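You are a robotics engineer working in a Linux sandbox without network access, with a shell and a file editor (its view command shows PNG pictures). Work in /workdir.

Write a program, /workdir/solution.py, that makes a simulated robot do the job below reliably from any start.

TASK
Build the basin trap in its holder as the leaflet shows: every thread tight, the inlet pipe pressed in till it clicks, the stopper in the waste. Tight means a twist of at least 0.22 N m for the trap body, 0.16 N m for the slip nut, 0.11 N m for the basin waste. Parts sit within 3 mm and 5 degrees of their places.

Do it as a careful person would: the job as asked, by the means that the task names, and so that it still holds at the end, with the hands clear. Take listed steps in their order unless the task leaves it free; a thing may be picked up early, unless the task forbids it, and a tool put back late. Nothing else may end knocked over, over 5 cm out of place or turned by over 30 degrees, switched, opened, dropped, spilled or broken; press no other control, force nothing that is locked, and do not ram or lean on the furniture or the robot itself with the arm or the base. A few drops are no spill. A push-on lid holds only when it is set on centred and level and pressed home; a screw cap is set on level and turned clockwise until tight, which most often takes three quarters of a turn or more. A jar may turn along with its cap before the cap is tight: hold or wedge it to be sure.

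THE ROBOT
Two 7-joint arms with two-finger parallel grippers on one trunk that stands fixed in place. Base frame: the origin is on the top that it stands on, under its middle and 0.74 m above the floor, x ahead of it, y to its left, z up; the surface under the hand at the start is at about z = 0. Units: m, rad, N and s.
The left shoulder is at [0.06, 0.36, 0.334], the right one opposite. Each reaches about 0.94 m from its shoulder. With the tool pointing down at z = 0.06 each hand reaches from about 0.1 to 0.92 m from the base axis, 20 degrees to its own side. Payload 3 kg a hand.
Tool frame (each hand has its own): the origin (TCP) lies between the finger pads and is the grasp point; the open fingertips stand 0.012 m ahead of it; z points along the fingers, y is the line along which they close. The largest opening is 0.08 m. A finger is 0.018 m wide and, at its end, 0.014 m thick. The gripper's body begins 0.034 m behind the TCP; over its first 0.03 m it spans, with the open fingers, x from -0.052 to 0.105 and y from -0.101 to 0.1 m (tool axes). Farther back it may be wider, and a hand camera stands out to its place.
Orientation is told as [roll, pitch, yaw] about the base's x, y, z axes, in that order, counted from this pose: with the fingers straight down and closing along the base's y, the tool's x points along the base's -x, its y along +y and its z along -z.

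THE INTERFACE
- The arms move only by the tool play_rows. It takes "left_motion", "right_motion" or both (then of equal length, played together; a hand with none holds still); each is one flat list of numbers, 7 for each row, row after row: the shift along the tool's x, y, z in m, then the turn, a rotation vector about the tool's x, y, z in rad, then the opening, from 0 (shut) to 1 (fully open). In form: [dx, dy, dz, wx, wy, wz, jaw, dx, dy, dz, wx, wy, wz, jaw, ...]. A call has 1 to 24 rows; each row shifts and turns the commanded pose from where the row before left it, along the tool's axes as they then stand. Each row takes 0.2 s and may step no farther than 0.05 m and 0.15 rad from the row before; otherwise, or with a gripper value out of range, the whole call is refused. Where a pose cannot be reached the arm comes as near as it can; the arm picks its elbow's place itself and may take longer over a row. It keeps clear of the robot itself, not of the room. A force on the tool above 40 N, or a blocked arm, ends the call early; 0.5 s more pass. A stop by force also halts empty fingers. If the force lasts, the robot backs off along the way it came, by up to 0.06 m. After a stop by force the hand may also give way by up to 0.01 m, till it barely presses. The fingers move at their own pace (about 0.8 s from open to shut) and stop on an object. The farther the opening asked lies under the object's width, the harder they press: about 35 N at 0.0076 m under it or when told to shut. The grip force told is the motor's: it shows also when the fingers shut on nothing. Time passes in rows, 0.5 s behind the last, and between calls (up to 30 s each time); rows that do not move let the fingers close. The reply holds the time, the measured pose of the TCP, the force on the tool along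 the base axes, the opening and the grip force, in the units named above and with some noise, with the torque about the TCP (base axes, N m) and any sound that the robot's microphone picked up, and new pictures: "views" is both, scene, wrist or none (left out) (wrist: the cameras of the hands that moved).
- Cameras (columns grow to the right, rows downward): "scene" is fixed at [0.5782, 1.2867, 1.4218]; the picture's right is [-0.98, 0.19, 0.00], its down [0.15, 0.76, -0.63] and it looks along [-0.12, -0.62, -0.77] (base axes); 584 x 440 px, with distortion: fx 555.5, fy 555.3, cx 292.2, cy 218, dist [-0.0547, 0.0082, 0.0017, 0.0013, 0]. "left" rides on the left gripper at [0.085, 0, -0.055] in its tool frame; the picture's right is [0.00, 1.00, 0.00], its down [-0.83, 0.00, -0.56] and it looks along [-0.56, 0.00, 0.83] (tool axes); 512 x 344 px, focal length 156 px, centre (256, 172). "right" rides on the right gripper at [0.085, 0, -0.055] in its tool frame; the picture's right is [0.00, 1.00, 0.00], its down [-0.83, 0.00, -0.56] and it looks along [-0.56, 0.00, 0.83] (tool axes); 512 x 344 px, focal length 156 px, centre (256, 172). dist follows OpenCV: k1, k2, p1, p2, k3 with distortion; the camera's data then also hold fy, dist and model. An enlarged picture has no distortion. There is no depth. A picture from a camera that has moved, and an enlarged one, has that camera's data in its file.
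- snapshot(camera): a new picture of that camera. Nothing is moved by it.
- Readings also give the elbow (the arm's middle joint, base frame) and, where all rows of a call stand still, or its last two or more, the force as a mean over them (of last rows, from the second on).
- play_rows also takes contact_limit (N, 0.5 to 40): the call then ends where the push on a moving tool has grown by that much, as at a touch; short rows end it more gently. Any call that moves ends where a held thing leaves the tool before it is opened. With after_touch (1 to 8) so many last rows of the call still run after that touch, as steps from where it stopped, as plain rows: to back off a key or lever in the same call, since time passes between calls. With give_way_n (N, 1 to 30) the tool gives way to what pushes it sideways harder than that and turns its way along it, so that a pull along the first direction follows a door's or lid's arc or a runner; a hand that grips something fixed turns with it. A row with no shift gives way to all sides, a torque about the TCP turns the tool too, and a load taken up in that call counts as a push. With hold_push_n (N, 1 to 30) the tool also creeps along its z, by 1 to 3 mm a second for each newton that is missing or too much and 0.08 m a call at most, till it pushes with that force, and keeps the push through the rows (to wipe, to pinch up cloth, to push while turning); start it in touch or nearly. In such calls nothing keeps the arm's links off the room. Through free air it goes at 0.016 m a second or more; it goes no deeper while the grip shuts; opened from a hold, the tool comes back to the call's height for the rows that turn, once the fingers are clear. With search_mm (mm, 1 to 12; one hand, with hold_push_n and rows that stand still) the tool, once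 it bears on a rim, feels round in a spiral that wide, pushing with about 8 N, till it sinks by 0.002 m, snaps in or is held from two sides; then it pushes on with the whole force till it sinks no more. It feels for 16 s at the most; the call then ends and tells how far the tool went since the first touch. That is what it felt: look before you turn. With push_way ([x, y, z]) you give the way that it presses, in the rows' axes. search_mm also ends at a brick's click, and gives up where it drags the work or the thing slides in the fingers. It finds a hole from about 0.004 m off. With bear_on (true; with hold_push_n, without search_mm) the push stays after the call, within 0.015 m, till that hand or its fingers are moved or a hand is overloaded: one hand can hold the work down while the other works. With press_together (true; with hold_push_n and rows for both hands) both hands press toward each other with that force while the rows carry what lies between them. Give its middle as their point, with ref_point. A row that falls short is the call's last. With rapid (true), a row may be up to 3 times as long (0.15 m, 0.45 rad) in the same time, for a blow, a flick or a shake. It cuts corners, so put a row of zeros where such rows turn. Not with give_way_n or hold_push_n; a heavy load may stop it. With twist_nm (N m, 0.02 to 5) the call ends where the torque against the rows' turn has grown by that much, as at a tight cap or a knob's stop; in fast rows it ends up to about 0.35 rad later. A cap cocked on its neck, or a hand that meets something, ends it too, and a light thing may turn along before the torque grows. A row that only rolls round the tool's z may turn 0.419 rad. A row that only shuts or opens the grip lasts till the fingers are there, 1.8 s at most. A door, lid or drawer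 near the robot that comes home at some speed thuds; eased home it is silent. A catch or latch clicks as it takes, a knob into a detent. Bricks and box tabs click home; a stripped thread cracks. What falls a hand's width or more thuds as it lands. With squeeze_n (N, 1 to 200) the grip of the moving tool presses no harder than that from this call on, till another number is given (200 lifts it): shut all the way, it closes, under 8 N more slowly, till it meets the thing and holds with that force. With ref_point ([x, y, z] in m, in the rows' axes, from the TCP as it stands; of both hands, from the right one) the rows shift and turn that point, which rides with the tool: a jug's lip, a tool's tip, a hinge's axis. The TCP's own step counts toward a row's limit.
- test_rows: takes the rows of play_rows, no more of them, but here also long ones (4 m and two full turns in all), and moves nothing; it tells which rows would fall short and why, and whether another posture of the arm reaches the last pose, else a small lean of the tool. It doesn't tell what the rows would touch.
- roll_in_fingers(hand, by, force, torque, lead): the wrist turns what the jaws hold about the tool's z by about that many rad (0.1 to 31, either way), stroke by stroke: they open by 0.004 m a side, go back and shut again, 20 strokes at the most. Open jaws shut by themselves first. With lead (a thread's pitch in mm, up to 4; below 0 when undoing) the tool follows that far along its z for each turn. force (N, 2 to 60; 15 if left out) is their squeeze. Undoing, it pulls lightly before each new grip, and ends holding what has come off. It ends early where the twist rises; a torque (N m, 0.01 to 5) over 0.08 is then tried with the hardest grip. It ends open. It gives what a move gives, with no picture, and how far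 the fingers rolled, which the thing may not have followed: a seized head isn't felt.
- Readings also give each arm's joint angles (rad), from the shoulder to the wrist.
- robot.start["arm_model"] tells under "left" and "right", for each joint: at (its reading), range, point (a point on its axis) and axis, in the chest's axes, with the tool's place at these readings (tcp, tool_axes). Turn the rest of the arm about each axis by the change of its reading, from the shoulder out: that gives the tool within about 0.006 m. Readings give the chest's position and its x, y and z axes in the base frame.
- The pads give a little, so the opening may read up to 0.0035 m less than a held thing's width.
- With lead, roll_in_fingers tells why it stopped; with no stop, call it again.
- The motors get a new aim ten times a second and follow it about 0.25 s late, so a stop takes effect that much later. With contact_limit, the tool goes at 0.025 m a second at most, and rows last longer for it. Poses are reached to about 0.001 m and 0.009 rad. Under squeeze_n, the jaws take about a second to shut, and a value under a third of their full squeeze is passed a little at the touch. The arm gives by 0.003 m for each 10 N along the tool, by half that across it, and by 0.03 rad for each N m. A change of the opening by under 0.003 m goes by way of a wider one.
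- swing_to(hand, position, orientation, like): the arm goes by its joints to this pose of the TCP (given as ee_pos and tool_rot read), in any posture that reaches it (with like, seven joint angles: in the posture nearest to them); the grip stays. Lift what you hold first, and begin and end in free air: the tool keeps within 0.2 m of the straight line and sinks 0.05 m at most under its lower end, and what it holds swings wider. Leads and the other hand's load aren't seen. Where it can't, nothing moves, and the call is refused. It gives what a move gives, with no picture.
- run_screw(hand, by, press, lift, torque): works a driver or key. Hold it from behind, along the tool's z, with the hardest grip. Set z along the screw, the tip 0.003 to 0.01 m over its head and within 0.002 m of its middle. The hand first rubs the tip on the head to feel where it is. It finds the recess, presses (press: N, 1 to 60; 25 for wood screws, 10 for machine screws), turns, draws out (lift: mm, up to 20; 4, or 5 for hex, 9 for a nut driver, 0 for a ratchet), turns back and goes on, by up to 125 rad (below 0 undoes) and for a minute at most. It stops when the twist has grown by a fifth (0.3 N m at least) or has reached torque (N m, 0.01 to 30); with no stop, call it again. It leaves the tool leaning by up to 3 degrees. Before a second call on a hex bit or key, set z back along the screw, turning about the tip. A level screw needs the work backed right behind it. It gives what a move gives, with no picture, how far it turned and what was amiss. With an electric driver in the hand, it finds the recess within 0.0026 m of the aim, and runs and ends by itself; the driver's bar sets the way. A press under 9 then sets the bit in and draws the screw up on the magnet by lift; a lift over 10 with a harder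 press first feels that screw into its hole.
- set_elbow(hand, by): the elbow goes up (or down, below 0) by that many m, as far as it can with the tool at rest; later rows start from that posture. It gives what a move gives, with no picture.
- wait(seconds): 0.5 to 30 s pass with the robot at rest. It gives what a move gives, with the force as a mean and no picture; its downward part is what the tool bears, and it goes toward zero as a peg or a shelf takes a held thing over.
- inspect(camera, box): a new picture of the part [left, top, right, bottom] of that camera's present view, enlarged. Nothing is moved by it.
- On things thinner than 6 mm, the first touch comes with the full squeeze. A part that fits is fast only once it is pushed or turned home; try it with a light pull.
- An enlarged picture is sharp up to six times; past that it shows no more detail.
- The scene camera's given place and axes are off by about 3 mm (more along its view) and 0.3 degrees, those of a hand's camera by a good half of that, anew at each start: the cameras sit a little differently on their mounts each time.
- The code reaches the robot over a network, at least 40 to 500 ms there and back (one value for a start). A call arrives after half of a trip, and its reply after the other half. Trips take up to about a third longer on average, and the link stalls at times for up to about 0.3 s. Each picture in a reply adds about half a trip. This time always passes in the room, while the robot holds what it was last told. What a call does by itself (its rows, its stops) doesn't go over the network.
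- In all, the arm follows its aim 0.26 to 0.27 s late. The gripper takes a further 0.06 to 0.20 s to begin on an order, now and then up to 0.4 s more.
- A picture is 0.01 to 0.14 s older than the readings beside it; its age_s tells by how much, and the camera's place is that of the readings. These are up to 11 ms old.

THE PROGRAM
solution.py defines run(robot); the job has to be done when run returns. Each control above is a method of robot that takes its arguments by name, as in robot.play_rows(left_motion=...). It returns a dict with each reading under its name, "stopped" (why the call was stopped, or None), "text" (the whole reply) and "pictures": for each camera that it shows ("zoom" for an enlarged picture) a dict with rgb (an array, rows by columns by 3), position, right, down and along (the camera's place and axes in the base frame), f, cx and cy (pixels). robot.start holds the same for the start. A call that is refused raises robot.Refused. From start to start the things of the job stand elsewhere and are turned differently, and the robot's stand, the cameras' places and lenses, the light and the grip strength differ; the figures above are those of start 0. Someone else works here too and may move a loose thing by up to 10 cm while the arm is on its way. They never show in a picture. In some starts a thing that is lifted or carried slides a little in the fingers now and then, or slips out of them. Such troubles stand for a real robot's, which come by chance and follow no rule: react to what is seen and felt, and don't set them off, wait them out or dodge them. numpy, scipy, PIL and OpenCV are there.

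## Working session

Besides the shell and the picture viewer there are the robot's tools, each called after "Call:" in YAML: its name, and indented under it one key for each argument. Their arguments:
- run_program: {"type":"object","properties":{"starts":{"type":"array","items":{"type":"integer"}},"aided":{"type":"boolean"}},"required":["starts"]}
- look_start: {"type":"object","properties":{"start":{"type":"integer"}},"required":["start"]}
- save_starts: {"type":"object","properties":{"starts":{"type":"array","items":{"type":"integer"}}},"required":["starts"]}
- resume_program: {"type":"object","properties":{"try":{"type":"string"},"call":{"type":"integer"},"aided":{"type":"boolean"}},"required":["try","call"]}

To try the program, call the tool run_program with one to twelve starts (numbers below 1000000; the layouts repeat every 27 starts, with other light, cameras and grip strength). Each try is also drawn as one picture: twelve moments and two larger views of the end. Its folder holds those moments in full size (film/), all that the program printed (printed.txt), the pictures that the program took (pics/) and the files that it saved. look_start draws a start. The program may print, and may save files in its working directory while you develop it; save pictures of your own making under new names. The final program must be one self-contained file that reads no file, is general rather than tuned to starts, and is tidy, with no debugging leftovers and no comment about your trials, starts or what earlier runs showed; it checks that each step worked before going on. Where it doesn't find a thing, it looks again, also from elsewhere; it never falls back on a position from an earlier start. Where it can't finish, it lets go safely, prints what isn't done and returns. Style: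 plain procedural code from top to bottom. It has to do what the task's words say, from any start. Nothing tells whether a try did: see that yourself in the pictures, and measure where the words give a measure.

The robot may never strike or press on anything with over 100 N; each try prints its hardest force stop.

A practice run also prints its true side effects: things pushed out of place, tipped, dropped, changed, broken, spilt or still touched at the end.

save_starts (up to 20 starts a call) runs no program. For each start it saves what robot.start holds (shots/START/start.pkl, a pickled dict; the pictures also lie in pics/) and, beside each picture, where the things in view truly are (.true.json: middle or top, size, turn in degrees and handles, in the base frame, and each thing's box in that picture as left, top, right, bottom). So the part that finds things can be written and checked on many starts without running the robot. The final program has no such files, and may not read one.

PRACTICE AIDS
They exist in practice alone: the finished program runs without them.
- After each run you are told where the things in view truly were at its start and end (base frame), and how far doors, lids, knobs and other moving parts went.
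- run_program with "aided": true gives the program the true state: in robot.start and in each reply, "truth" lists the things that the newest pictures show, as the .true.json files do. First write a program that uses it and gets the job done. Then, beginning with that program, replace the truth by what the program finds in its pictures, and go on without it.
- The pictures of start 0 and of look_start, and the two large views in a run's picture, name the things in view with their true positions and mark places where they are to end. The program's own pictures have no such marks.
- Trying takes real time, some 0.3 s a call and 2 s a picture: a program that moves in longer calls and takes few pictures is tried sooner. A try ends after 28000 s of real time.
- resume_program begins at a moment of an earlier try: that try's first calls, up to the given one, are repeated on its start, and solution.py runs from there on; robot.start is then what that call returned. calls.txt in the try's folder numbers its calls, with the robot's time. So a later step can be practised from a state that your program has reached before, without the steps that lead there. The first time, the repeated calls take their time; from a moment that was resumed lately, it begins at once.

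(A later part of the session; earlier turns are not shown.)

```bash
cd /workdir && cat src/40_see.py src/45_fit.py
```

```text
# ---------------------------------------------------------------- pictures

def view_of(hand, picture):
    """A picture with its camera's data and the places of the arms when it was taken."""
    return dict(hand=hand, place=np.array(picture['position']), rgb=np.array(picture['rgb'], np.float32),
                axes=np.array([picture['right'], picture['down'], picture['along']]).T, f=picture['f'],
                middle=np.array([picture['cx'], picture['cy']]) - 0.5, readings=S['now'])


def camera(view, error=None):
    """The true place and axes of a view's camera, given how it sits on its mount."""
    error = S['mount error'][view['hand']] if error is None else error
    return view['place'] + view['axes'] @ error[:3], view['axes'] @ turned(error[3:])


def project(view, points, error=None):
    place, axes = camera(view, error)
    local = (points - place) @ axes
    return local[..., :2] / np.maximum(local[..., 2:], 1e-3) * view['f'] + view['middle']


def in_picture(view, pixels, border=1):
    return ((pixels > border) & (pixels < np.array(view['rgb'].shape[1::-1]) - 1 - border)).all(-1)


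def sample(image, pixels):
    """The image's values at rows of places between pixels; zero outside."""
    flat = np.asarray(pixels, np.float32).reshape(-1, 2)
    padded = np.resize(flat, (len(flat) // 1024 + 1, 1024, 2))
    values = cv2.remap(image, padded, None, cv2.INTER_LINEAR).reshape(-1, *image.shape[2:])
    return values[:len(flat)].reshape(pixels.shape[:-1] + image.shape[2:])


def present_view(hand):
    """The wide view that the hand's camera has now, without a picture."""
    (tcp, axes), view = pose(hand), S['lens'][hand]
    return dict(view, place=tcp + axes @ view['place'], axes=axes @ view['axes'])


def snapshot(hand):
    return view_of(hand, call('snapshot', camera=hand)['pictures'][hand])


def enlarge(hand, box):
    return view_of(hand, call('inspect', camera=hand, box=[int(v) for v in box])['pictures']['zoom'])


def close_up(hand, points):
    """An enlarged picture that shows all of the points."""
    view = present_view(hand)
    pixels, size = project(view, points), np.array(view['rgb'].shape[1::-1])
    half = size * np.clip((np.ptp(pixels, axis=0) / size).max(), 1 / 6, 1) / 2
    middle = np.clip((pixels.min(0) + pixels.max(0)) / 2, half, size - half)
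    return enlarge(hand, [*(middle - half), *(middle + half)])


def cage(name, foot, axes, margin):
    """Points that enclose a part with a margin."""
    around = heading(np.linspace(0, 2 * np.pi, 12, endpoint=False)) * (PARTS[name]['radius'] + margin)
    return foot + np.vstack([around, around + PARTS[name]['height'] * UP]) @ axes.T


def hidden_by_robot(view, points, swell=0.004):
    """Which of the points lie behind the robot's arms, feet or mast as the view's camera sees them."""
    eye, readings = camera(view)[0], view['readings']
    balls = [robot_balls(hand, readings[hand + '_joint angles'], readings[hand + '_opening']) for hand in HANDS]
    middles = np.vstack([STAND_BALLS[:, :3]] + [ball[0][0] for ball in balls]) - eye
    radii = np.concatenate([STAND_BALLS[:, 3]] + [ball[1] for ball in balls]) + swell
    keep = np.linalg.norm(middles, axis=1) > radii + 0.01
    rays = points - eye
    length = np.linalg.norm(rays, axis=1, keepdims=True)
    along = rays / length @ middles[keep].T
    nearest = np.clip(along, 0, length)
    return ((middles[keep] ** 2).sum(1) - 2 * nearest * along + nearest ** 2 < radii[keep] ** 2).any(1)


def ramp(value, low, high):
    return np.clip((value - low) / (high - low), 0, 1).astype(np.float32)


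def colour_classes(rgb):
    """How much each pixel looks like each kind of thing, in a picture balanced on the table's colour."""
    total = rgb.sum(-1) + 12
    red, green, blue = np.moveaxis(rgb, -1, 0)
    blueness, greenness, light = (blue - red) / total, (2 * green - red - blue) / total, total / 234
    plain, lit = ramp(np.abs(greenness), 0.14, 0.08), ramp(light, 0.3, 0.5)
    table = ramp(blueness, 0.10, 0.16) * plain * ramp(light, 0.22, 0.36)
    groove = light / cv2.morphologyEx(light, cv2.MORPH_CLOSE, np.ones((9, 9)))
    grey = ramp(blueness, 0.16, 0.1) * ramp(blueness, -0.09, -0.04) * plain
    return dict(
        table=table, pale=grey * lit,
        chrome=np.maximum(1 - table, ramp(light, 1.4, 1.8)) * ramp(blueness, -0.2, -0.12) * lit * plain,
        teal=ramp(greenness, 0.07, 0.14) * ramp(blueness, 0.05, 0.12),
        black=np.maximum(ramp(light, 0.7, 0.5) * grey, ramp(groove, 0.85, 0.6) * plain * ramp(blueness, 0.16, 0.1)),
        red=ramp(greenness, -0.07, -0.16) * ramp(blueness, -0.1, -0.2),
        blue=ramp(blueness, 0.22, 0.28) * ramp(greenness, 0.04, -0.02),
        wood=ramp(blueness, -0.03, -0.08) * ramp(greenness, -0.14, -0.08))


# ---------------------------------------------------------------- measuring by edges

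# The shares of a thing's lines that edges bear out in a fit that is taken, and in one that is beyond doubt.
GOOD_FIT, SURE_FIT = 0.52, 0.65
# The share of a chrome part that does not mirror the table.
CHROME_SHARE = 0.5
# How far a fit may move a part that stands level, and one that may lie in any pose.
STANDING, FALLEN = [0.003, 0.003, 0, 0, 0, 0, 0.007], [0.003, 0.003, 0.002, 0.08, 0.08, 0.1, 0.004]


def edge_field(view, blur=0.0):
    """Products of the picture's slopes, from which follows how sharp an edge is in any direction."""
    if 'field' not in view:
        smooth = cv2.GaussianBlur(np.sqrt(view['rgb'] + 4), (0, 0), 0.9)
        across, down = cv2.Sobel(smooth, -1, 1, 0, ksize=1), cv2.Sobel(smooth, -1, 0, 1, ksize=1)
        view['field'] = np.dstack([(a * b).sum(-1) for a, b in ((across, across), (across, down), (down, down))])
    return cv2.GaussianBlur(view['field'], (0, 0), blur) if blur else view['field']


def sharpness(field, pixels, normals):
    """How much more the picture changes along the normals than across them."""
    xx, xy, yy = np.moveaxis(sample(field, pixels), -1, 0)
    x, y = normals[..., 0], normals[..., 1]
    return np.sqrt(np.maximum((xx - yy) * (x * x - y * y) + 4 * xy * x * y, 0))


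def hidden_by_part(name, points, eye):
    """Which points lie behind a part; the points and the eye are given in the part's frame."""
    part = PARTS[name]
    if 'section' not in part:
        section = cv2.fillPoly(np.zeros((480, 140), np.uint8), [np.int32(np.round(part['outline'] * 4000)) + 1], 1)
        part['section'] = cv2.erode(np.column_stack([section[:, 1], section[:, 1:]]), np.ones((3, 3), np.uint8))
    rays = points[:, None] + np.arange(0.0015, 0.15, 0.0008)[:, None] * unit(eye - points)[:, None]
    hidden = sample(part['section'], np.dstack([np.hypot(rays[..., 0], rays[..., 1]), rays[..., 2]]) * 4000 + 1) > 0
    if name == 'trap body':
        for near, far, radius in OUTLET + [0.0003, -0.0003, -0.0003]:
            hidden |= ((rays[..., 0] > near) & (rays[..., 0] < far)
                       & (np.hypot(rays[..., 1], rays[..., 2] - OUTLET_HEIGHT) < radius))
    return hidden.any(1)


def outlet_lines(eye):
    """Points on the rims and the contour of the trap body's outlet, with their directions."""
    axis, eye = np.eye(3)[0], eye - OUTLET_HEIGHT * UP
    around = np.roll(heading(np.linspace(0, 2 * np.pi, 40, endpoint=False)), 1, -1)
    points = [reach * axis + OUTLET[1, 2] * around for reach in OUTLET[1, :2]]
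    directions = [np.cross(axis, around)] * 2
    for near, far, radius in OUTLET:
        for side in (1, -1):
            angle = np.arctan2(eye[2], eye[1]) + side * np.arccos(min(radius / np.hypot(*eye[1:]), 1))
            points.append(np.linspace(near, far, 8)[1:-1, None] * axis + radius * np.roll(heading(angle), 1))
            directions.append(np.tile(axis, (6, 1)))
    return np.vstack(points) + OUTLET_HEIGHT * UP, np.vstack(directions)


def hex_lines(eye):
    """Points on the lower edges of the cup's hex foot that face the eye, with their directions."""
    outward = np.repeat(heading(np.arange(6) * np.pi / 3), 12, 0)
    along = np.cross(UP, outward)
    points = HEX_FOOT * (outward + np.tile(np.linspace(-0.5, 0.5, 12), 6)[:, None] * along)
    facing = ((eye - points) * outward).sum(1) > 0
    return points[facing], along[facing]


def round_lines(name, eye):
    """Points on the rims and the contour of a turned part, with their directions."""
    outline, around = PARTS[name]['outline'], heading(np.linspace(0, 2 * np.pi, 72, endpoint=False))
    points = [radius * around + height * UP for radius, height in PARTS[name]['rims']]
    directions = [np.cross(UP, around)] * len(points)
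    distance, facing = np.hypot(*eye[:2]), bearing(eye)
    for low, high in zip(outline, outline[1:]):
        if high[1] - low[1] > 0.012 and abs(high[0] - low[0]) < 0.0004 and distance > 1.3 * low[0]:
            wall = np.linspace(low, high, int((high[1] - low[1]) / 0.003))[1:-1]
            for side in (1, -1):
                points.append(wall[:, :1] * heading(facing + side * np.arccos(low[0] / distance)) + wall[:, 1:] * UP)
                directions.append(np.tile(UP, (len(wall), 1)))
    return np.vstack(points), np.vstack(directions)


def holder_lines():
    """Points on the upper edges of the holder's socket and plate, with their directions."""
    corners = heading(np.radians(np.arange(30, 391, 60))) / np.cos(np.pi / 6)
    rings = [corners * apothem + HOLDER_TOP * UP for apothem in HOLDER_HEXAGONS]
    rings.append(np.array([(1, 1, 1), (-1, 1, 1), (-1, -1, 1), (1, -1, 1), (1, 1, 1)]) * HOLDER_PLATE)
    sides = [(a, b) for ring in rings for a, b in zip(ring, ring[1:])]
    return (np.vstack([np.linspace(a, b, 16)[1:-1] for a, b in sides]),
            np.vstack([np.tile(unit(b - a), (14, 1)) for a, b in sides]))


def hidden_by_others(name, points, eye):
    """Which points of a thing lie behind the other parts near it."""
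    hidden = np.zeros(len(points), bool)
    for other, thing in S['things'].items():
        if other != name and len(points) and np.linalg.norm(thing['foot'][:2] - points[0, :2]) < 0.12:
            inward = np.linalg.inv(thing['axes']).T
            hidden |= hidden_by_part(other, (points - thing['foot']) @ inward, (eye - thing['foot']) @ inward)
    return hidden


def seen_lines(view, name, foot, axes, lines=None):
    """The points of a thing's lines that nothing hides in a view, in its own frame, and their normals there."""
    eye = camera(view)[0]
    if name == 'holder':
        local, directions = holder_lines()
    else:
        own_eye = np.linalg.solve(axes, eye - foot)
        local, directions = lines(own_eye) if lines else round_lines(name, own_eye)
        seen = ~hidden_by_part(name, local, own_eye)
        local, directions = local[seen], directions[seen]
    points = foot + local @ axes.T
    pixels = project(view, points)
    seen = in_picture(view, pixels, 3) & ~hidden_by_robot(view, points, 0.0) & ~hidden_by_others(name, points, eye)
    along = unit(project(view, points + 1e-4 * directions @ axes.T) - pixels + 1e-9)
    return local[seen], (along[:, ::-1] * [-1, 1])[seen]


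def seek(views, name, foot, axes, reach):
    """The place within reach along the base axes at which a thing's lines lie best on edges, and how well."""
    lines = [seen_lines(view, name, foot, axes) for view in views]
    step = max(np.linalg.norm(reach) / 16, 0.0005)
    offsets = np.stack(np.meshgrid(*[np.arange(-int(r / step), int(r / step) + 1) * step for r in reach]), -1)
    feet = foot + offsets.reshape(-1, 3)
    scores = np.zeros(len(feet))
    for view, (local, normals) in zip(views, lines):
        blur = 0.3 * step * view['f'] / np.linalg.norm(foot - view['place'])
        pixels = project(view, feet[:, None] + local[::2] @ axes.T)
        scores += np.tanh(sharpness(edge_field(view, blur), pixels, normals[::2]) / 0.5).sum(1)
    return feet[scores.argmax()], scores.max() / max(sum(len(local[::2]) for local, _ in lines), 20)


def nearest_edges(view, pixels, normals, reach):
    """How far along the normals the best near edge lies from each pixel, and how much to trust it."""
    offsets, rows = np.arange(-reach - 0.5, reach + 0.6, 0.5), np.arange(len(pixels))
    sharp = sharpness(edge_field(view, 0.6), pixels[:, None] + offsets[:, None] * normals[:, None], normals[:, None])
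    peaks = (sharp[:, 1:-1] >= sharp[:, 2:]) & (sharp[:, 1:-1] >= sharp[:, :-2])
    best = np.argmax(peaks * sharp[:, 1:-1] * np.exp(-0.5 * (offsets[1:-1] / reach) ** 2), 1)
    window = np.clip(best[:, None] + 1 + np.arange(-4, 5), 0, len(offsets) - 1)
    top = sharp[rows, best + 1]
    mass = np.maximum(sharp[rows[:, None], window] - 0.75 * top[:, None], 0) + 1e-9
    return (mass * offsets[window]).sum(1) / mass.sum(1), peaks[rows, best] * ramp(top, 0.08, 0.5)


def fit(views, name, foot, axes, spread, reaches=(6, 4, 3, 3), about=None):
    """Adjust a thing's pose to the views' edges.

    Spread tells how far to trust, in this order: its place and its turn (in the frame given as about, else at its
    foot along the base axes), its width, and the place and the turn of the camera on its mount.
    Gives the foot, the axes, the mount's error and the share of the thing's lines that edges bear out.
    """
    error, spread = S['mount error'][views[0]['hand']], np.pad(spread, (0, 13 - len(spread)))
    free, change = np.eye(13)[spread > 0], np.zeros(13)
    origin, frame = about or (foot, np.eye(3))

    def posed(change):
        turn = turned(frame @ change[3:6])
        return origin + frame @ change[:3] + turn @ (foot - origin), turn @ axes

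    def pixels(change, view, local):
        place, turn = posed(change)
        return project(view, place + (local + change[6] * local * [1, 1, 0]) @ turn.T, error + change[7:])

    for reach in reaches:
        slopes, offsets, trust = [], [], []
        for view in views:
            local, normals = seen_lines(view, name, *posed(change))
            here = pixels(change, view, local)
            offset, weight = nearest_edges(view, here, normals, reach)
            slopes.append([((pixels(change + 1e-6 * one, view, local) - here) * normals).sum(1) / 1e-6 for one in free])
            offsets.append(offset)
            trust.append(weight)
        slopes, offsets, trust = np.hstack(slopes).T, np.hstack(offsets), np.hstack(trust)
        move, stiffness = np.zeros(len(free)), (free @ spread) ** -2.0
        for _ in range(6):
            weight = trust / (1 + ((offsets - slopes @ move) / (reach / 4)) ** 2) / 9
            move = np.linalg.solve(slopes.T @ (slopes * weight[:, None]) + np.diag(stiffness),
                                   slopes.T @ (weight * offsets) - stiffness * (free @ change))
        change = change + move @ free
    borne_out = (np.sqrt(trust) * (np.abs(offsets - slopes @ move) < 1.5)).sum() / max(len(trust), 40)
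    return *posed(change), error + change[7:], borne_out


def wide_reaches(view, foot, distance):
    """The reaches in pixels for a fit that may be off by a distance."""
    wide = max(distance * view['f'] / np.linalg.norm(foot - view['place']), 4)
    return wide, (wide + 4) / 2, 4, 3, 3


def likely_guesses(view, name, guesses, reach, weigh=lambda foot, axes: 1):
    """The few most promising of these guesses of a part's foot and axes, each moved within reach."""
    sought = [(*seek([view], name, *guess, reach), guess[1]) for guess in guesses]
    sought.sort(key=lambda one: -one[1] * weigh(one[0], one[2]))
    return [(foot, axes) for foot, _, axes in sought[:8]]


def fit_or_seek(view, name, guesses, reach, spread, about=None, tilt_cost=0.0):
    """Fit a part from the first of the guesses; if that is poor, a clearly better fit from any of them wins."""
    def merit(one):
        return one[3] - tilt_cost * np.linalg.norm(one[1][:, 2] - guesses[0][1][:, 2])

    first = fit([view], name, *guesses[0], spread, wide_reaches(view, guesses[0][0], 0.0015), about)
    if first[3] > SURE_FIT:
        return first
    other = max((fit([view], name, *guess, spread, about=about)
                 for guess in likely_guesses(view, name, guesses, reach)), key=merit)
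    return other if merit(other) > merit(first) + 0.12 else first


def likeness(view, name):
    """How much each pixel of a view has a part's colour."""
    classes = colour_classes(cv2.GaussianBlur(view['rgb'], (0, 0), 1) * S['balance'][view['hand']])
    return classes[PARTS[name]['colour']] * (1 - classes['wood'])


def surfaces(name, foot, axes):
    """A part's surfaces as grids of points; the second of the trap body's is its outlet."""
    around = heading(YAWS)
    grids = [[radius * around + height * UP for radius, height in PARTS[name]['outline']]]
    if name == 'trap body':
        grids.append([np.roll(radius * around + reach * UP, 1, -1) + OUTLET_HEIGHT * UP
                      for *ends, radius in OUTLET for reach in ends])
    return [foot + np.array(grid) @ axes.T for grid in grids]


def outside_by(view, grids, place):
    """How far each pixel lies outside of what the surfaces cover, in metres at a place's distance; below 0 inside."""
    mask = np.zeros(view['rgb'].shape[:2], np.uint8)
    for grid in grids:
        pixels = np.int32(np.round(project(view, grid)))
        if (np.abs(pixels) < 5000).all():
            corners = [np.roll(pixels, step, (0, 1)) for step in ((0, 0), (0, 1), (1, 1), (1, 0))]
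            for facet in np.stack(corners, 2).reshape(-1, 4, 2):
                cv2.fillConvexPoly(mask, facet, 1)
    pixels = cv2.distanceTransform(1 - mask, cv2.DIST_L2, 3) - cv2.distanceTransform(mask, cv2.DIST_L2, 3)
    return pixels * np.linalg.norm(place - view['place']) / view['f']


def clear_of_others(view, name, place):
    """Which pixels show no other known thing that could be taken for a part near this place."""
    grids = [grid for other, thing in S['things'].items() if other != name
             for grid in surfaces(other, thing['foot'], thing['axes'])]
    if PARTS[name]['colour'] in ('pale', 'chrome'):
        plate = np.array([(1, 1, 0), (-1, 1, 0), (-1, -1, 0), (1, -1, 0)]) * HOLDER_PLATE
        socket = heading(np.radians(np.arange(30, 360, 60))) * HOLDER_HEXAGONS[1] / np.cos(np.pi / 6)
        grids += [np.array([placed(ring, S['holder'][None])[0] for ring in (rim, rim + top * UP, 0 * rim + top * UP)])
                  for rim, top in ((plate, HOLDER_PLATE[2]), (socket, HOLDER_TOP))]
    return outside_by(view, grids, place) > 0.003


def fit_fallen(view, name, middle, reach, known=()):
    """Fit a part that lies near a place in any pose, on the table or on the holder or the board there.

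    The best fit is that whose lines lie on edges and whose colour ends at its outline; known poses have a start.
    """
    part = PARTS[name]
    under = max([top for thing, (x, y, radius, top) in obstacles() if thing in ('holder', 'board')
                 and np.hypot(middle[0] - x, middle[1] - y) < radius + part['radius']] + [0])
    poses = [(0, 0)] + [(np.pi, 0)] * (name not in (*SEALS, 'waste stopper'))
    poses += [(tilt, yaw) for tilt in part['lying'] for yaw in YAWS]
    poses += [(0.25, yaw) for yaw in YAWS[::3] if under]
    guesses = []
    for tilt, yaw in poses:
        axes = turned(yaw * UP) @ turned([0, tilt, 0])
        foot = middle - axes[:, 2] * part['height'] / 2
        guesses.append((np.append(foot[:2], foot_height(name, axes) + under / 2), axes))
    colour, clear = likeness(view, name), clear_of_others(view, name, middle)

    def contrast(foot, axes):
        distance = outside_by(view, surfaces(name, foot, axes)[:1], middle)
        inside, outside = ((colour * clear)[band].sum() / max(clear[band].sum(), 0.3 * band.sum(), 1)
                           for band in (np.abs(distance - side) < 0.002 for side in (-0.0028, 0.0028)))
        return np.clip((inside - outside) / (CHROME_SHARE if part['colour'] == 'chrome' else 1), 0.01, 1)

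    fits = [fit([view], name, *guess, FALLEN, wide_reaches(view, middle, 0.0035))
            for guess in [*known, *likely_guesses(view, name, guesses, (reach, reach, under / 2), contrast)]]
    merits = np.array([np.sqrt(quality * contrast(foot, axes)) for foot, axes, _, quality in fits])
    best = np.argmax(merits + 0.06 * (np.arange(len(fits)) < len(known)))
    return *fits[best][:2], merits[best]


def fit_tipped(view, name, mouth, known):
    """Fit a part that leans out of the trap's mouth or lies on it; a pose that shows more lines counts for more."""
    height, radius, guesses = PARTS[name]['height'], PARTS[name]['radius'], []
    for tilt in (0, *np.linspace(STEEP, np.pi, 12)):
        for yaw in np.linspace(0, 2 * np.pi, int(23 * np.sin(tilt)) + 1, endpoint=False):
            axes = turned(yaw * UP) @ turned([0, tilt, 0])
            guesses.append((mouth + (foot_height(name, axes) - 0.01) * UP - axes[:, 2] * [1, 1, 0] * height / 2, axes))
            guesses += [(mouth, axes)] * int(tilt < 0.9 and height > radius)

    def weigh(foot, axes):
        stands_out = foot[2] + foot_height(name, -axes) > mouth[2] + 0.006
        return stands_out * len(seen_lines(view, name, foot, axes)[0]) ** 0.3

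    def refined(guesses):
        return [fit([view], name, *fit([view], name, *guess, FALLEN, wide_reaches(view, mouth, 0.0035))[:2], FALLEN)
                for guess in guesses]

    fits = refined([known, *likely_guesses(view, name, guesses, (0.016, 0.016, 0.011), weigh)])
    upended = [(foot + height * axes[:, 2], axes * [1, -1, -1]) for foot, axes, _, _ in fits]
    fits += refined(likely_guesses(view, name, upended, (0.008, 0.008, 0.008)))
    return max([(*known, None, 0), *fits], key=lambda one: one[3] * weigh(*one[:2]))


def best_turn(views, name, lines, reach):
    """Turn a part about its own axis, within reach, to where the lines lie best on edges; gives how well they do."""
    thing, scores = S['things'][name], []
    turns = np.arange(-reach, reach, np.radians(1 if reach < 1 else 3))
    fields = [edge_field(view, 1.5) for view in views]
    for turn in turns:
        axes, total, count = thing['axes'] @ turned(turn * UP), 0, 15
        for view, field in zip(views, fields):
            local, normals = seen_lines(view, name, thing['foot'], axes, lines)
            total += np.tanh(sharpness(field, project(view, thing['foot'] + local @ axes.T), normals) / 0.5).sum()
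            count += len(local)
        scores.append(total / count)
    offsets = wrap(turns - turns[np.argmax(scores)], 2 * reach)
    weight = np.maximum(np.array(scores) - 0.8 * max(scores), 1e-9) * (np.abs(offsets) < 0.15)
    thing['axes'] = thing['axes'] @ turned((turns[np.argmax(scores)] + weight @ offsets / weight.sum()) * UP)
    return max(scores)


def best_ring(view, name, colour, poses):
    """Of poses of a ring, each as its foot, the bearing of its high side and its tilt, the one most in its colour."""
    outline, around = PARTS[name]['outline'], heading(np.linspace(0, 2 * np.pi, 30, endpoint=False))
    inset = outline.mean(0) + 0.6 * (outline - outline.mean(0))
    feet, angles, tilts = (np.array(values) for values in zip(*poses))
    axes = turned(tilts[:, None] * np.cross(heading(angles), UP))
    local = np.vstack([radius * around + height * UP for radius, height in inset])
    points = feet[:, None] + local @ axes.swapaxes(1, 2)
    values, matches = sample(colour, project(view, points)), []
    for index in np.argsort(-values.sum(1))[:60]:
        seen = ~hidden_by_others(name, points[index], camera(view)[0])
        matches.append((values[index, seen].sum() / max(seen.sum(), 20), index))
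    return max(matches)[0], poses[max(matches)[1]]
```

```bash
cd /workdir && cat src/47_find.py src/60_look.py
```

```text
# ---------------------------------------------------------------- finding things on the table

MAP_CORNER, MAP_STEP, MAP_SIZE = np.array([-0.15, -0.6]), 0.0015, (800, 1000)


def map_points(every):
    x, y = np.meshgrid(np.arange(0, MAP_SIZE[0], every), np.arange(0, MAP_SIZE[1], every))
    return np.dstack([np.dstack([x, y]) * MAP_STEP + MAP_CORNER, 0 * x])


def table_map(views):
    """Views from one place, the widest first, laid out on the table's plane."""
    points, eye = map_points(1), camera(views[0])[0]
    rgb, seen = np.zeros(points.shape, np.float32), np.zeros(points.shape[:2], bool)
    for view in views:
        pixels = project(view, points)
        inside = in_picture(view, pixels)
        rgb[inside], seen = sample(view['rgb'], pixels[inside]), seen | inside
    coarse = map_points(4)
    hidden = hidden_by_robot(views[0], coarse.reshape(-1, 3)).reshape(coarse.shape[:2])
    seen &= cv2.resize(hidden.astype(np.float32), MAP_SIZE) < 0.5
    seen &= np.linalg.norm(points[..., :2] - eye[:2], axis=-1) < 2.2 * eye[2]
    near = rgb[seen & (np.linalg.norm(points[..., :2] - [0.3, 0.1], axis=-1) < 0.5)][::7]
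    blueness = (near[:, 2] - near[:, 0]) / (near.sum(1) + 12)
    table = np.median(near[blueness >= np.percentile(blueness, 85) - 0.06], axis=0)
    balance = S['balance'].setdefault(views[0]['hand'], np.float32(TABLE_COLOUR / table))
    return dict(colour_classes(cv2.GaussianBlur(rgb, (0, 0), 0.6) * balance), eye=eye, seen=np.float32(seen),
                views=views)


def on_map(chart, layer, points):
    """A layer's values where the camera sees these points in space."""
    eye = chart['eye']
    scale = eye[2] / np.maximum(eye[2] - points[..., 2:], 1e-3)
    return sample(chart[layer], (eye[:2] + (points[..., :2] - eye[:2]) * scale - MAP_CORNER) / MAP_STEP)


def mask_solids(chart):
    """Mark as unseen what lies behind the leaflet or the trap, or beyond the table."""
    coarse, eye = map_points(4), chart['eye']
    hidden = np.zeros(coarse.shape[:2], bool)
    for height in np.arange(0, min(LEAFLET_HEIGHT, eye[2]), 0.01):
        points = coarse + (eye - coarse) * height / eye[2]
        if 'leaflet' in S['solids']:
            planes = S['solids']['leaflet']
            hidden |= (points @ planes[:, :3].T - planes[:, 3]).max(-1) < 0.003
        if S['built'] and height < trap_top():
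            hidden |= np.linalg.norm(points[..., :2] - S['holder'][:2], axis=-1) < 0.031
    if S['table'] is not None:
        hidden |= (coarse @ S['table'][:, :3].T - S['table'][:, 3]).max(-1) > 0
    chart['seen'] *= cv2.resize(hidden.astype(np.float32), MAP_SIZE) < 0.5


def placed(local, poses):
    """Points of a thing in the base frame, for rows of its x, y and yaw."""
    along = heading(poses[:, 2:3])
    return (poses[:, None] * [1, 1, 0] + local[:, :1] * along + local[:, 1:2] * np.cross(UP, along)
            + local[:, 2:] * UP)


def find_flat_thing(charts, colour, inside, outside, filling, yaws, coarse):
    """The x, y and yaw at which points inside a border have the colour and points outside it the table's."""
    def score(poses, spread):
        total = weight = filled = room = 0
        for chart in charts:
            inner, outer = placed(inside(spread), poses), placed(outside(spread), poses)
            seen = on_map(chart, 'seen', inner) * on_map(chart, 'seen', outer)
            total = total + (seen * on_map(chart, colour, inner) * on_map(chart, 'table', outer)).sum(1)
            weight = weight + seen.sum(1)
            middle = placed(filling, poses)
            seen = on_map(chart, 'seen', middle)
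            filled, room = filled + (seen * on_map(chart, colour, middle)).sum(1), room + seen.sum(1)
        return total / (weight + 0.2 * len(inside(spread))) * filled / (room + 1)

    spots = map_points(int(coarse / MAP_STEP)).reshape(-1, 3)
    spots = spots[np.max([on_map(chart, 'seen', spots) * on_map(chart, colour, spots) for chart in charts], 0) > 0.3]
    spots = spots[np.linalg.norm(spots, axis=1) < 0.85]
    if not len(spots):
        return np.zeros(3), 0.0
    scores = np.array([score(spots + yaw * UP, coarse) for yaw in yaws])
    turn, spot = np.unravel_index(scores.argmax(), scores.shape)
    best, steps = spots[spot] + yaws[turn] * UP, np.array([coarse, coarse, yaws[1] - yaws[0]])
    grid = np.mgrid[-4:5, -4:5, -4:5].reshape(3, -1).T / 4
    for share in (1.5, 0.7, 0.3):
        poses = best + grid * steps * share
        scores = score(poses, max(0.004, coarse * share / 3))
        top = scores > 0.98 * scores.max()
        best = poses[top].mean(0) if top.any() else best
    return best, scores.max()


def find_slab(charts, colour, size):
    """The place of a rectangular slab."""
    side = np.linspace(-0.8, 0.8, 6)
    border = np.array([(s, e) for e in (-1, 1) for s in side] + [(e, s) for e in (-1, 1) for s in side])
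    outward = np.pad(np.trunc(border), ((0, 0), (0, 1)))
    border = np.column_stack([border * size[:2], np.full(len(border), size[2] / 2)])
    return find_flat_thing(charts, colour, lambda spread: border - spread * outward,
                           lambda spread: border + (spread + 0.003) * outward, border * [0.5, 0.6, 2],
                           np.radians(np.arange(0, 180, 7.5)), 0.009)


def find_leaflet(charts):
    """The leaflet's faces as planes; its pose is that of the middle of its foot, with y to the back."""
    half, slope = LEAFLET_WIDTH / 2, unit(np.array([0, LEAFLET_LEAN, LEAFLET_HEIGHT]))
    across, rise = np.eye(3)[0], np.linspace(0.01, 0.16, 5)
    border = np.array([x * across for x in np.linspace(-0.9, 0.9, 10) * half]
                      + [e * half * across + r * slope for e in (-1, 1) for r in rise])
    inward = np.array([slope] * 10 + [across] * 5 + [-across] * 5)
    outward = np.array([[0, -1, 0]] * 10 + [-across] * 5 + [across] * 5)
    filling = np.array([x * half * across + r * slope for x in (-.8, -.3, .3, .8) for r in (0.04, 0.12, 0.2)])
    shifted = np.array([0, -0.02, 0])
    place, score = find_flat_thing(charts, 'pale', lambda spread: border + spread * inward + shifted,
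                                   lambda spread: border + spread * outward + shifted, filling + shifted,
                                   np.radians(np.arange(0, 360, 7.5)), 0.024)
    x = heading(place[2])
    y, foot = np.cross(UP, x), placed(shifted[None], place[None])[0, 0]
    front = slope[1] * UP - slope[2] * y
    return np.array([[*x, x @ foot + half], [*-x, half - x @ foot], [*y, y @ foot + LEAFLET_DEPTH],
                     [*UP, LEAFLET_HEIGHT], [*front, front @ foot]]), score


def find_table(charts):
    """The table's edges as outward normals and distances, the far one first; they are square with the holder."""
    across = heading(S['holder'][2] + np.pi / 2)
    away = across * np.sign(across @ S['solids']['leaflet'][2, :3])
    sides = heading(bearing(away) + np.arange(4) * np.pi / 2)
    points = map_points(4)
    table = np.max([on_map(chart, 'seen', points) * on_map(chart, 'table', points) for chart in charts], 0) > 0.8
    table = cv2.morphologyEx(table.astype(np.uint8), cv2.MORPH_OPEN, np.ones((5, 5))) > 0
    return np.column_stack([sides, np.percentile(points[table] @ sides.T, 99.8, axis=0)])


def outline_score(chart, name, feet):
    """How well an upright part with its foot at these places matches its colour's outline, and how much is seen."""
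    part, eye, corners = PARTS[name], chart['eye'], PARTS[name]['hull']
    around = heading(np.linspace(0, 2 * np.pi, 20, endpoint=False))[:, :2]
    scale = eye[2] / (eye[2] - feet[:, 2:] - corners[:, 1])
    reach = ((feet[:, :2] - eye[:2]) @ around.T)[..., None] + corners[:, 0]
    outermost = (reach * scale[:, None]).argmax(-1)
    scale = np.take_along_axis(scale, outermost, 1)[..., None]
    border = eye[:2] + (feet[:, None, :2] - eye[:2] + corners[outermost, :1] * around) * scale

    def layer(kind, outward):
        return sample(chart[kind], (border + outward * around - MAP_CORNER) / MAP_STEP)

    seen = layer('seen', 0.003) * layer('seen', -0.003)
    match = layer(part['colour'], -0.0022) * (1 - layer(part['colour'], 0.003))
    return (seen * match).mean(1), seen.mean(1)


def rest_height(name, places):
    """How high the foot of a part lies at these places: seals rest on the ribs of their board."""
    if name not in SEALS or S['board'] is None:
        return np.zeros(len(places))
    along = heading(S['board'][2])[:2]
    local = (places[:, :2] - S['board'][:2]) @ np.array([along, [-along[1], along[0]]]).T
    return np.where((np.abs(local) < BOARD[:2]).all(1), RIB_TOP, 0.0)


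def stands_level(name):
    """Whether a part stands upright on the table, or a seal on its rib."""
    thing = S['things'][name]
    return thing['axes'][2, 2] > 0.997 and abs(thing['foot'][2] - rest_height(name, thing['foot'][None])[0]) < 0.004


def outline_candidates(charts, name, count=4):
    """The few places where a part's outline fits best."""
    part, feet = PARTS[name], map_points(2)
    near = np.zeros(feet.shape[:2], np.float32)
    for chart in charts:
        size = int(2 * part['radius'] / MAP_STEP) | 1
        chart['near'] = cv2.blur(chart[part['colour']] * chart['seen'], (size, size))
        near = np.maximum(near, on_map(chart, 'near', feet + part['height'] / 2 * UP))
    likely = (near > (0.08 if name in SEALS else 0.25)) & (np.linalg.norm(feet, axis=-1) < 0.95)
    if not likely.any():
        return []
    feet[likely, 2] = rest_height(name, feet[likely])
    match, weight = np.zeros_like(near), np.zeros_like(near)
    for chart in charts:
        one = np.zeros_like(near)
        one[likely], seen = outline_score(chart, name, feet[likely])
        match += (one + cv2.dilate(one, np.ones((3, 3)))) / 2
        weight[likely] += seen
    score, found = match * likely / np.maximum(weight + 0.1, 0.8), []
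    while len(found) < count and score.max() > 0.15:
        best = np.unravel_index(score.argmax(), score.shape)
        found.append((feet[best].copy(), float(score[best])))
        score[np.linalg.norm(feet[..., :2] - feet[best][:2], axis=-1) < 0.03] = 0
    return found


def stray_patches(chart, name):
    """The middles of the few largest patches of a part's colour that no known thing accounts for."""
    part, points, eye, view = PARTS[name], map_points(2).reshape(-1, 3), chart['eye'], chart['views'][0]
    colour = on_map(chart, part['colour'], points) * (1 - on_map(chart, 'wood', points))
    points = points[colour * on_map(chart, 'seen', points) > 0.4]
    points = points[sample(np.float32(clear_of_others(view, name, eye * [1, 1, 0])), project(view, points)) > 0.9]
    size, patches = np.hypot(part['radius'], part['height'] / 2) + 0.008, []
    while len(patches) < 4 and len(points) > 8:
        near = np.linalg.norm(points[::len(points) // 500 + 1, None] - points, axis=-1) < size
        middle = points[near[near.sum(1).argmax()]].mean(0)
        patches.append(middle + (eye - middle) * min(part['radius'], part['height'] / 2) / eye[2])
        points = points[np.linalg.norm(points - middle, axis=1) > size]
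    return patches


def sharpest_views(charts, point):
    """Of each chart that sees a point, the view that shows it best."""
    return [max(chart['views'], key=lambda view: (in_picture(view, project(view, point), 30), view['f']))
            for chart in charts if on_map(chart, 'seen', point) > 0.5]


def find_parts(charts, names):
    """Give each of these parts the free place at which its outline and its edges fit best, if there is one."""
    found = []
    for name in names:
        for foot, score in outline_candidates(charts, name):
            views, fits = sharpest_views(charts, foot + PARTS[name]['height'] / 2 * UP), []
            for view in views:
                near = seek([view], name, foot, np.eye(3), (0.008, 0.008, 0))[0]
                fits.append(fit([view], name, near, np.eye(3), [0.003, 0.003], (3, 3)))
            if fits:
                found.append((score + np.mean([one[3] for one in fits]), name, max(fits, key=lambda one: one[3])[0],
                              views))
    for score, name, foot, views in sorted(found, key=lambda one: -one[0]):
        taken = any(np.linalg.norm(thing['foot'][:2] - foot[:2]) < 0.03 for thing in S['things'].values())
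        if score > 1.0 and name not in S['things'] and not taken:
            S['things'][name] = dict(foot=foot, axes=np.eye(3))
            if name == 'trap body':
                best_turn(views, name, outlet_lines, np.pi)


# ---------------------------------------------------------------- looking round

SURVEY_POSES = {'left': ([0.42, 0.42, 0.45], -np.pi / 2), 'right': ([0.36, -0.16, 0.45], np.pi / 2)}
SURVEY_BOXES = ([86, 0, 266, 121], [246, 0, 426, 121], [86, 105, 266, 226], [246, 105, 426, 226])
LOOKOUTS = np.array([(x, y, 0) for x in (0.25, 0.55) for y in (-0.15, 0.15, 0.45)])


def wide_chart(hand):
    return table_map([snapshot(hand)] + [enlarge(hand, box) for box in SURVEY_BOXES])


def find_furniture(charts):
    """Find the leaflet, the holder, the table's edges and the board; tells whether the first two are plain to see."""
    S['solids']['leaflet'], leaflet_score = find_leaflet(charts)
    for chart in charts:
        mask_solids(chart)
    S['holder'], holder_score = find_slab(charts, 'pale', HOLDER_PLATE)
    if leaflet_score < 0.2 or holder_score < 0.5:
        return False
    S['table'] = find_table(charts)
    S['solids']['wall'] = -S['table'][:1]
    for chart in charts:
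        mask_solids(chart)
    find_board(charts)
    return True


def find_board(charts):
    board, score = find_slab(charts, 'wood', BOARD)
    if score > 0.3:
        S['board'] = board


def survey():
    """Raise both hands and find everything on the table from there; look again from the side if need be."""
    call('play_rows', **{hand + '_motion': [0, 0, (pose(hand)[0][2] - 0.44) / 6, 0, 0, 0, 1] * 6 for hand in HANDS})
    charts = []
    for aside in ([0, 0, 0], [0.08, -0.1, 0]):
        for hand, (place, yaw) in SURVEY_POSES.items():
            glide(hand, np.add(place, aside), tool_axes(yaw), stride=0.045)
        charts += [wide_chart(hand) for hand in HANDS]
        if find_furniture(charts):
            break
    else:
        raise Trouble('the holder or the leaflet is not to be seen')
    find_parts(charts, list(STEPS))
    for name in STEPS:
        if name not in S['things']:
            search(name, charts=charts)


def chart_over(spot):
    """A chart of the table round a spot, in a list that is empty if no hand can get above it."""
    for offset in [0 * UP, *(0.1 * heading(YAWS[::6]))]:
        plans = [plan for hand in HANDS
                 for plan in plan_column(hand, spot * [1, 1, 0] + offset + 0.33 * UP, 0, tool_axes(YAWS[::2]), 0.08)]
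        if plans:
            break
    else:
        return []
    for plan in plans:
        plan['cost'] += 0.3 * (plan['hand'] != S['hand']) + S['random'].uniform(0, 0.3)
    plan = cheapest(plans, 'a place to look from')
    go_to_start(plan)
    hand, around = plan['hand'], spot * [1, 1, 0] + 0.16 * heading(YAWS)
    chart = table_map([snapshot(hand), close_up(hand, around)])
    mask_solids(chart)
    return [chart]


def find_fallen(chart, name):
    """Look closely, from where the chart was just made, at each patch that may be the part in any pose."""
    hand, part, best = chart['views'][0]['hand'], PARTS[name], GOOD_FIT
    for middle in stray_patches(chart, name):
        view = close_up(hand, middle + (np.hypot(part['radius'], part['height'] / 2) + 0.03) * heading(YAWS))
        foot, axes, quality = fit_fallen(view, name, middle, 0.02)
        if quality > best:
            S['things'][name], best = dict(foot=foot, axes=axes), quality
            S['fallen'].add(name)
            if name == 'trap body':
                best_turn([view], name, outlet_lines, np.pi)
        if best > SURE_FIT:
            return


def search(name, near=None, charts=()):
    """Look for a part from above: twice round where it was last known, then all over the table."""
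    charts = list(charts)
    spots = list(LOOKOUTS) if near is None else [near, near, *sorted(LOOKOUTS, key=lambda s: np.linalg.norm(s - near))]
    for spot in spots:
        for chart in chart_over(spot):
            charts = charts[-3:] + [chart]
            if name in SEALS:
                find_board(charts)
            if name in S['fallen']:
                find_fallen(chart, name)
            if name not in S['things']:
                find_parts(charts, [name])
            if name not in S['things'] and name not in S['fallen']:
                find_fallen(chart, name)
        if name in S['things']:
            return


def calibrate(hand):
    """Learn from three views of the holder how the hand's camera sits, and where this arm finds the socket."""
    middle, views = np.append(S['holder'][:2], 0), []
    for height in (0.062, 0.1, 0.15):
        plans = plan_column(hand, middle + height * UP, 0.01, tool_axes(YAWS), FULL_OPENING)
        for _ in range(3):
            if plans:
                plan = nearest_plan(plans, 'the holder')
                go_to_start(plan)
                views.append(close_up(hand, middle + 0.065 * heading(YAWS)))
                plans = [one for one in plans if one['axes'][:, 1] @ plan['axes'][:, 1] < 0.3]
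        if len(views) >= 3:
            foot, axes, error, quality = fit(views, 'holder', middle, turned(S['holder'][2] * UP),
                                             [0.004, 0.004, 0, 0, 0, 0.03, 0] + [0.003] * 3 + [0.004] * 3,
                                             (24, 16, 10, 6, 4, 3, 3))
            if quality > GOOD_FIT:
                S['holder'], S['mount error'][hand] = np.append(foot[:2], bearing(axes[:, 0])), error
                S['socket'][hand] = foot
                return
    raise Trouble('the %s camera cannot measure the holder' % hand)


def measure_on_table(hand, name):
    """Measure a part from just above it; tells whether it is there."""
    thing, fallen = S['things'][name], name in S['fallen']
    view = close_up(hand, cage(name, thing['foot'], thing['axes'], 0.03 if name == 'trap body' or fallen else 0.012))
    foot, axes = seek([view], name, thing['foot'], thing['axes'], (0.01, 0.01, 0))[0], thing['axes']
    if fallen:
        foot, axes, quality = fit_fallen(view, name, foot + axes[:, 2] * PARTS[name]['height'] / 2, 0.02,
                                         [(foot, axes), (thing['foot'], axes)])
        thing.update(foot=foot, axes=axes)
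        if stands_level(name):
            foot, axes = np.append(foot[:2], rest_height(name, foot[None])), turned(bearing(axes[:, 0]) * UP)
    if stands_level(name):
        thing['foot'], thing['axes'], _, quality = fit([view], name, foot, axes, STANDING)
    if name == 'trap body' and quality > GOOD_FIT:
        best_turn([view], name, outlet_lines, np.pi)
    return quality > GOOD_FIT


def held_pose(hand):
    """The held part, with its pose brought up to date."""
    (tcp, tool), thing = pose(hand), S['things'][S['held']]
    thing['foot'], thing['axes'] = tcp + tool @ S['hold'][0], tool @ S['hold'][1]
    return thing


def measure_hold(hand, view):
    """Measure how the held part sits in the fingers; if it is not where it was, see where it has slid to."""
    name, thing, (tcp, tool) = S['held'], held_pose(hand), pose(hand)
    pivot = thing['foot'] + thing['axes'][:, 2] * PARTS[name]['height'] / 2 if name in SEALS else tcp
    swings = [turned(lean * tool[:, 1]) for lean in sorted(0.07 * np.arange(-6, 7), key=abs)]
    guesses = [(pivot + swing @ (thing['foot'] - pivot), swing @ thing['axes']) for swing in swings]
    spread = [0.0006, 0.0015, 0.002, 0.015, 0.03, 0, 0.02 if name in SOFT_SEALS else 0.007]
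    best = fit_or_seek(view, name, guesses, (0.001, 0.001, 0.012), spread, (pivot, tool), tilt_cost=1.0)
    if best[3] > GOOD_FIT - 0.1:
        thing['foot'], thing['axes'] = best[:2]
        if name == 'trap cup':
            best_turn([view], name, hex_lines, np.pi / 6)
        if name == 'trap body':
            best_turn([view], name, outlet_lines, 0.3)
        S['hold'] = tool.T @ (thing['foot'] - tcp), tool.T @ thing['axes']


def measure_mouth(hand, view):
    """The middle of the trap's top, and whether the view shows enough of the topmost part to bear it out."""
    if not S['built']:
        return S['socket'][hand] + trap_top() * UP, True
    name = max(S['built'], key=lambda one: STEPS[one]['seat'] + PARTS[one]['height'])
    thing = S['things'][name]
    foot, axes, _, quality = fit_or_seek(view, name, [(thing['foot'], thing['axes'])], (0.003, 0.003, 0),
                                         [0.0015, 0.0015, 0.0005, 0.01, 0.01, 0, 0.007])
    seen = quality > GOOD_FIT - 0.1 and len(seen_lines(view, name, foot, axes)[0]) > 70
    if seen:
        thing['foot'], thing['axes'] = np.append(foot[:2], STEPS[name]['seat']), axes
    return np.append((thing['foot'] + thing['axes'][:, 2] * PARTS[name]['height'])[:2], trap_top()), seen


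def measure_on_trap(hand, name):
    """How far above its seat a part stands on the trap, on its highest side; None if it is not to be seen there."""
    thing, seat, fallen = S['things'][name], STEPS[name]['seat'], name in S['fallen']
    axes = turned(bearing(thing['axes'][:, 0]) * UP)
    foot = np.append((S['holder'] if tipped(name) else thing['foot'])[:2], seat + 0.003)
    view = close_up(hand, cage(name, foot, axes, 0.03 if name == 'trap body' or fallen else 0.012))
    guesses = [(seek([view], name, foot, axes, (0.002, 0.002, 0.007))[0], axes), (foot + 0.009 * UP, axes)]
    guesses += [(foot + 0.003 * UP, turned(tilt * way) @ axes) for tilt in (0.15, 0.3) for way in heading(YAWS[::3])]
    best = fit_or_seek(view, name, guesses, (0.005, 0.005, 0.006), [0.001, 0.001, 0.002, 0.03, 0.03, 0, 0.004])
    if fallen and best[3] < SURE_FIT + 0.1:
        other = fit_tipped(view, name, np.append(S['holder'][:2], trap_top(name)), (thing['foot'], thing['axes']))
        best = other if other[3] > max(best[3] + 0.08, GOOD_FIT) else best
    foot, axes, _, quality = best
    if quality < GOOD_FIT - 0.1:
        return None
    thing['foot'], thing['axes'] = np.append(foot[:2], max(foot[2], seat)), axes
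    if name == 'trap body':
        best_turn([view], name, outlet_lines, np.pi)
    return foot[2] - seat + PARTS[name]['radius'] * np.hypot(*axes[:2, 2])


def ring_high_side(hand, name, rim, doubt):
    """Look at a ring on the trap: None if it is down beyond the doubt, else the way to its high side and its tilt.

    It may hang on its rim, or be hooked steeply on the top of the trap.
    A neck seal that is part of the way down its pipe counts as down, for the slip nut takes it along.
    """
    seat, top = (np.append(rim[:2], height) for height in (STEPS[name]['seat'], trap_top()))
    view = close_up(hand, np.vstack([cage(name, foot, np.eye(3), 0.008) for foot in (seat, top + 0.006 * UP)]))
    colour, inner, outer = likeness(view, name), PARTS[name]['outline'][:, 0].min(), PARTS[name]['radius']
    down = best_ring(view, name, colour, [
        (seat + aside + height * UP, 0, 0) for aside in [0 * UP, *(0.001 * heading(YAWS[::4]))]
        for height in ((0, 0.002, 0.005) if name == 'neck seal' else (0,))])[0]
    hanging, (_, angle, tilt) = best_ring(view, name, colour, [
        (rim + (RIMS[name][1] - radius * np.cos(tilt)) * heading(angle) - radius * np.sin(tilt) * UP, angle, tilt)
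        for angle in YAWS for tilt in (0.05, 0.2, 0.32, 0.45) for radius in (inner, outer)])
    if max(down, hanging) < 0.6:
        hooked, steep = best_ring(view, name, colour, [
            (top + outer * (height * UP - aside * heading(angle)), angle, tilt) for angle in YAWS
            for tilt in np.arange(0.1, 1.4, 0.12) for aside in np.arange(0, 0.8, 0.15)
            for height in np.arange(-0.45, 0.4, 0.15)])
        if hooked > max(down + 0.15, hanging + 0.15, 0.55):
            hanging, (_, angle, tilt) = hooked, steep
    if max(down, hanging) < 0.45:
        raise Missing('the %s is not on the trap' % name)
    return None if down > hanging + doubt else (heading(angle), tilt)
```

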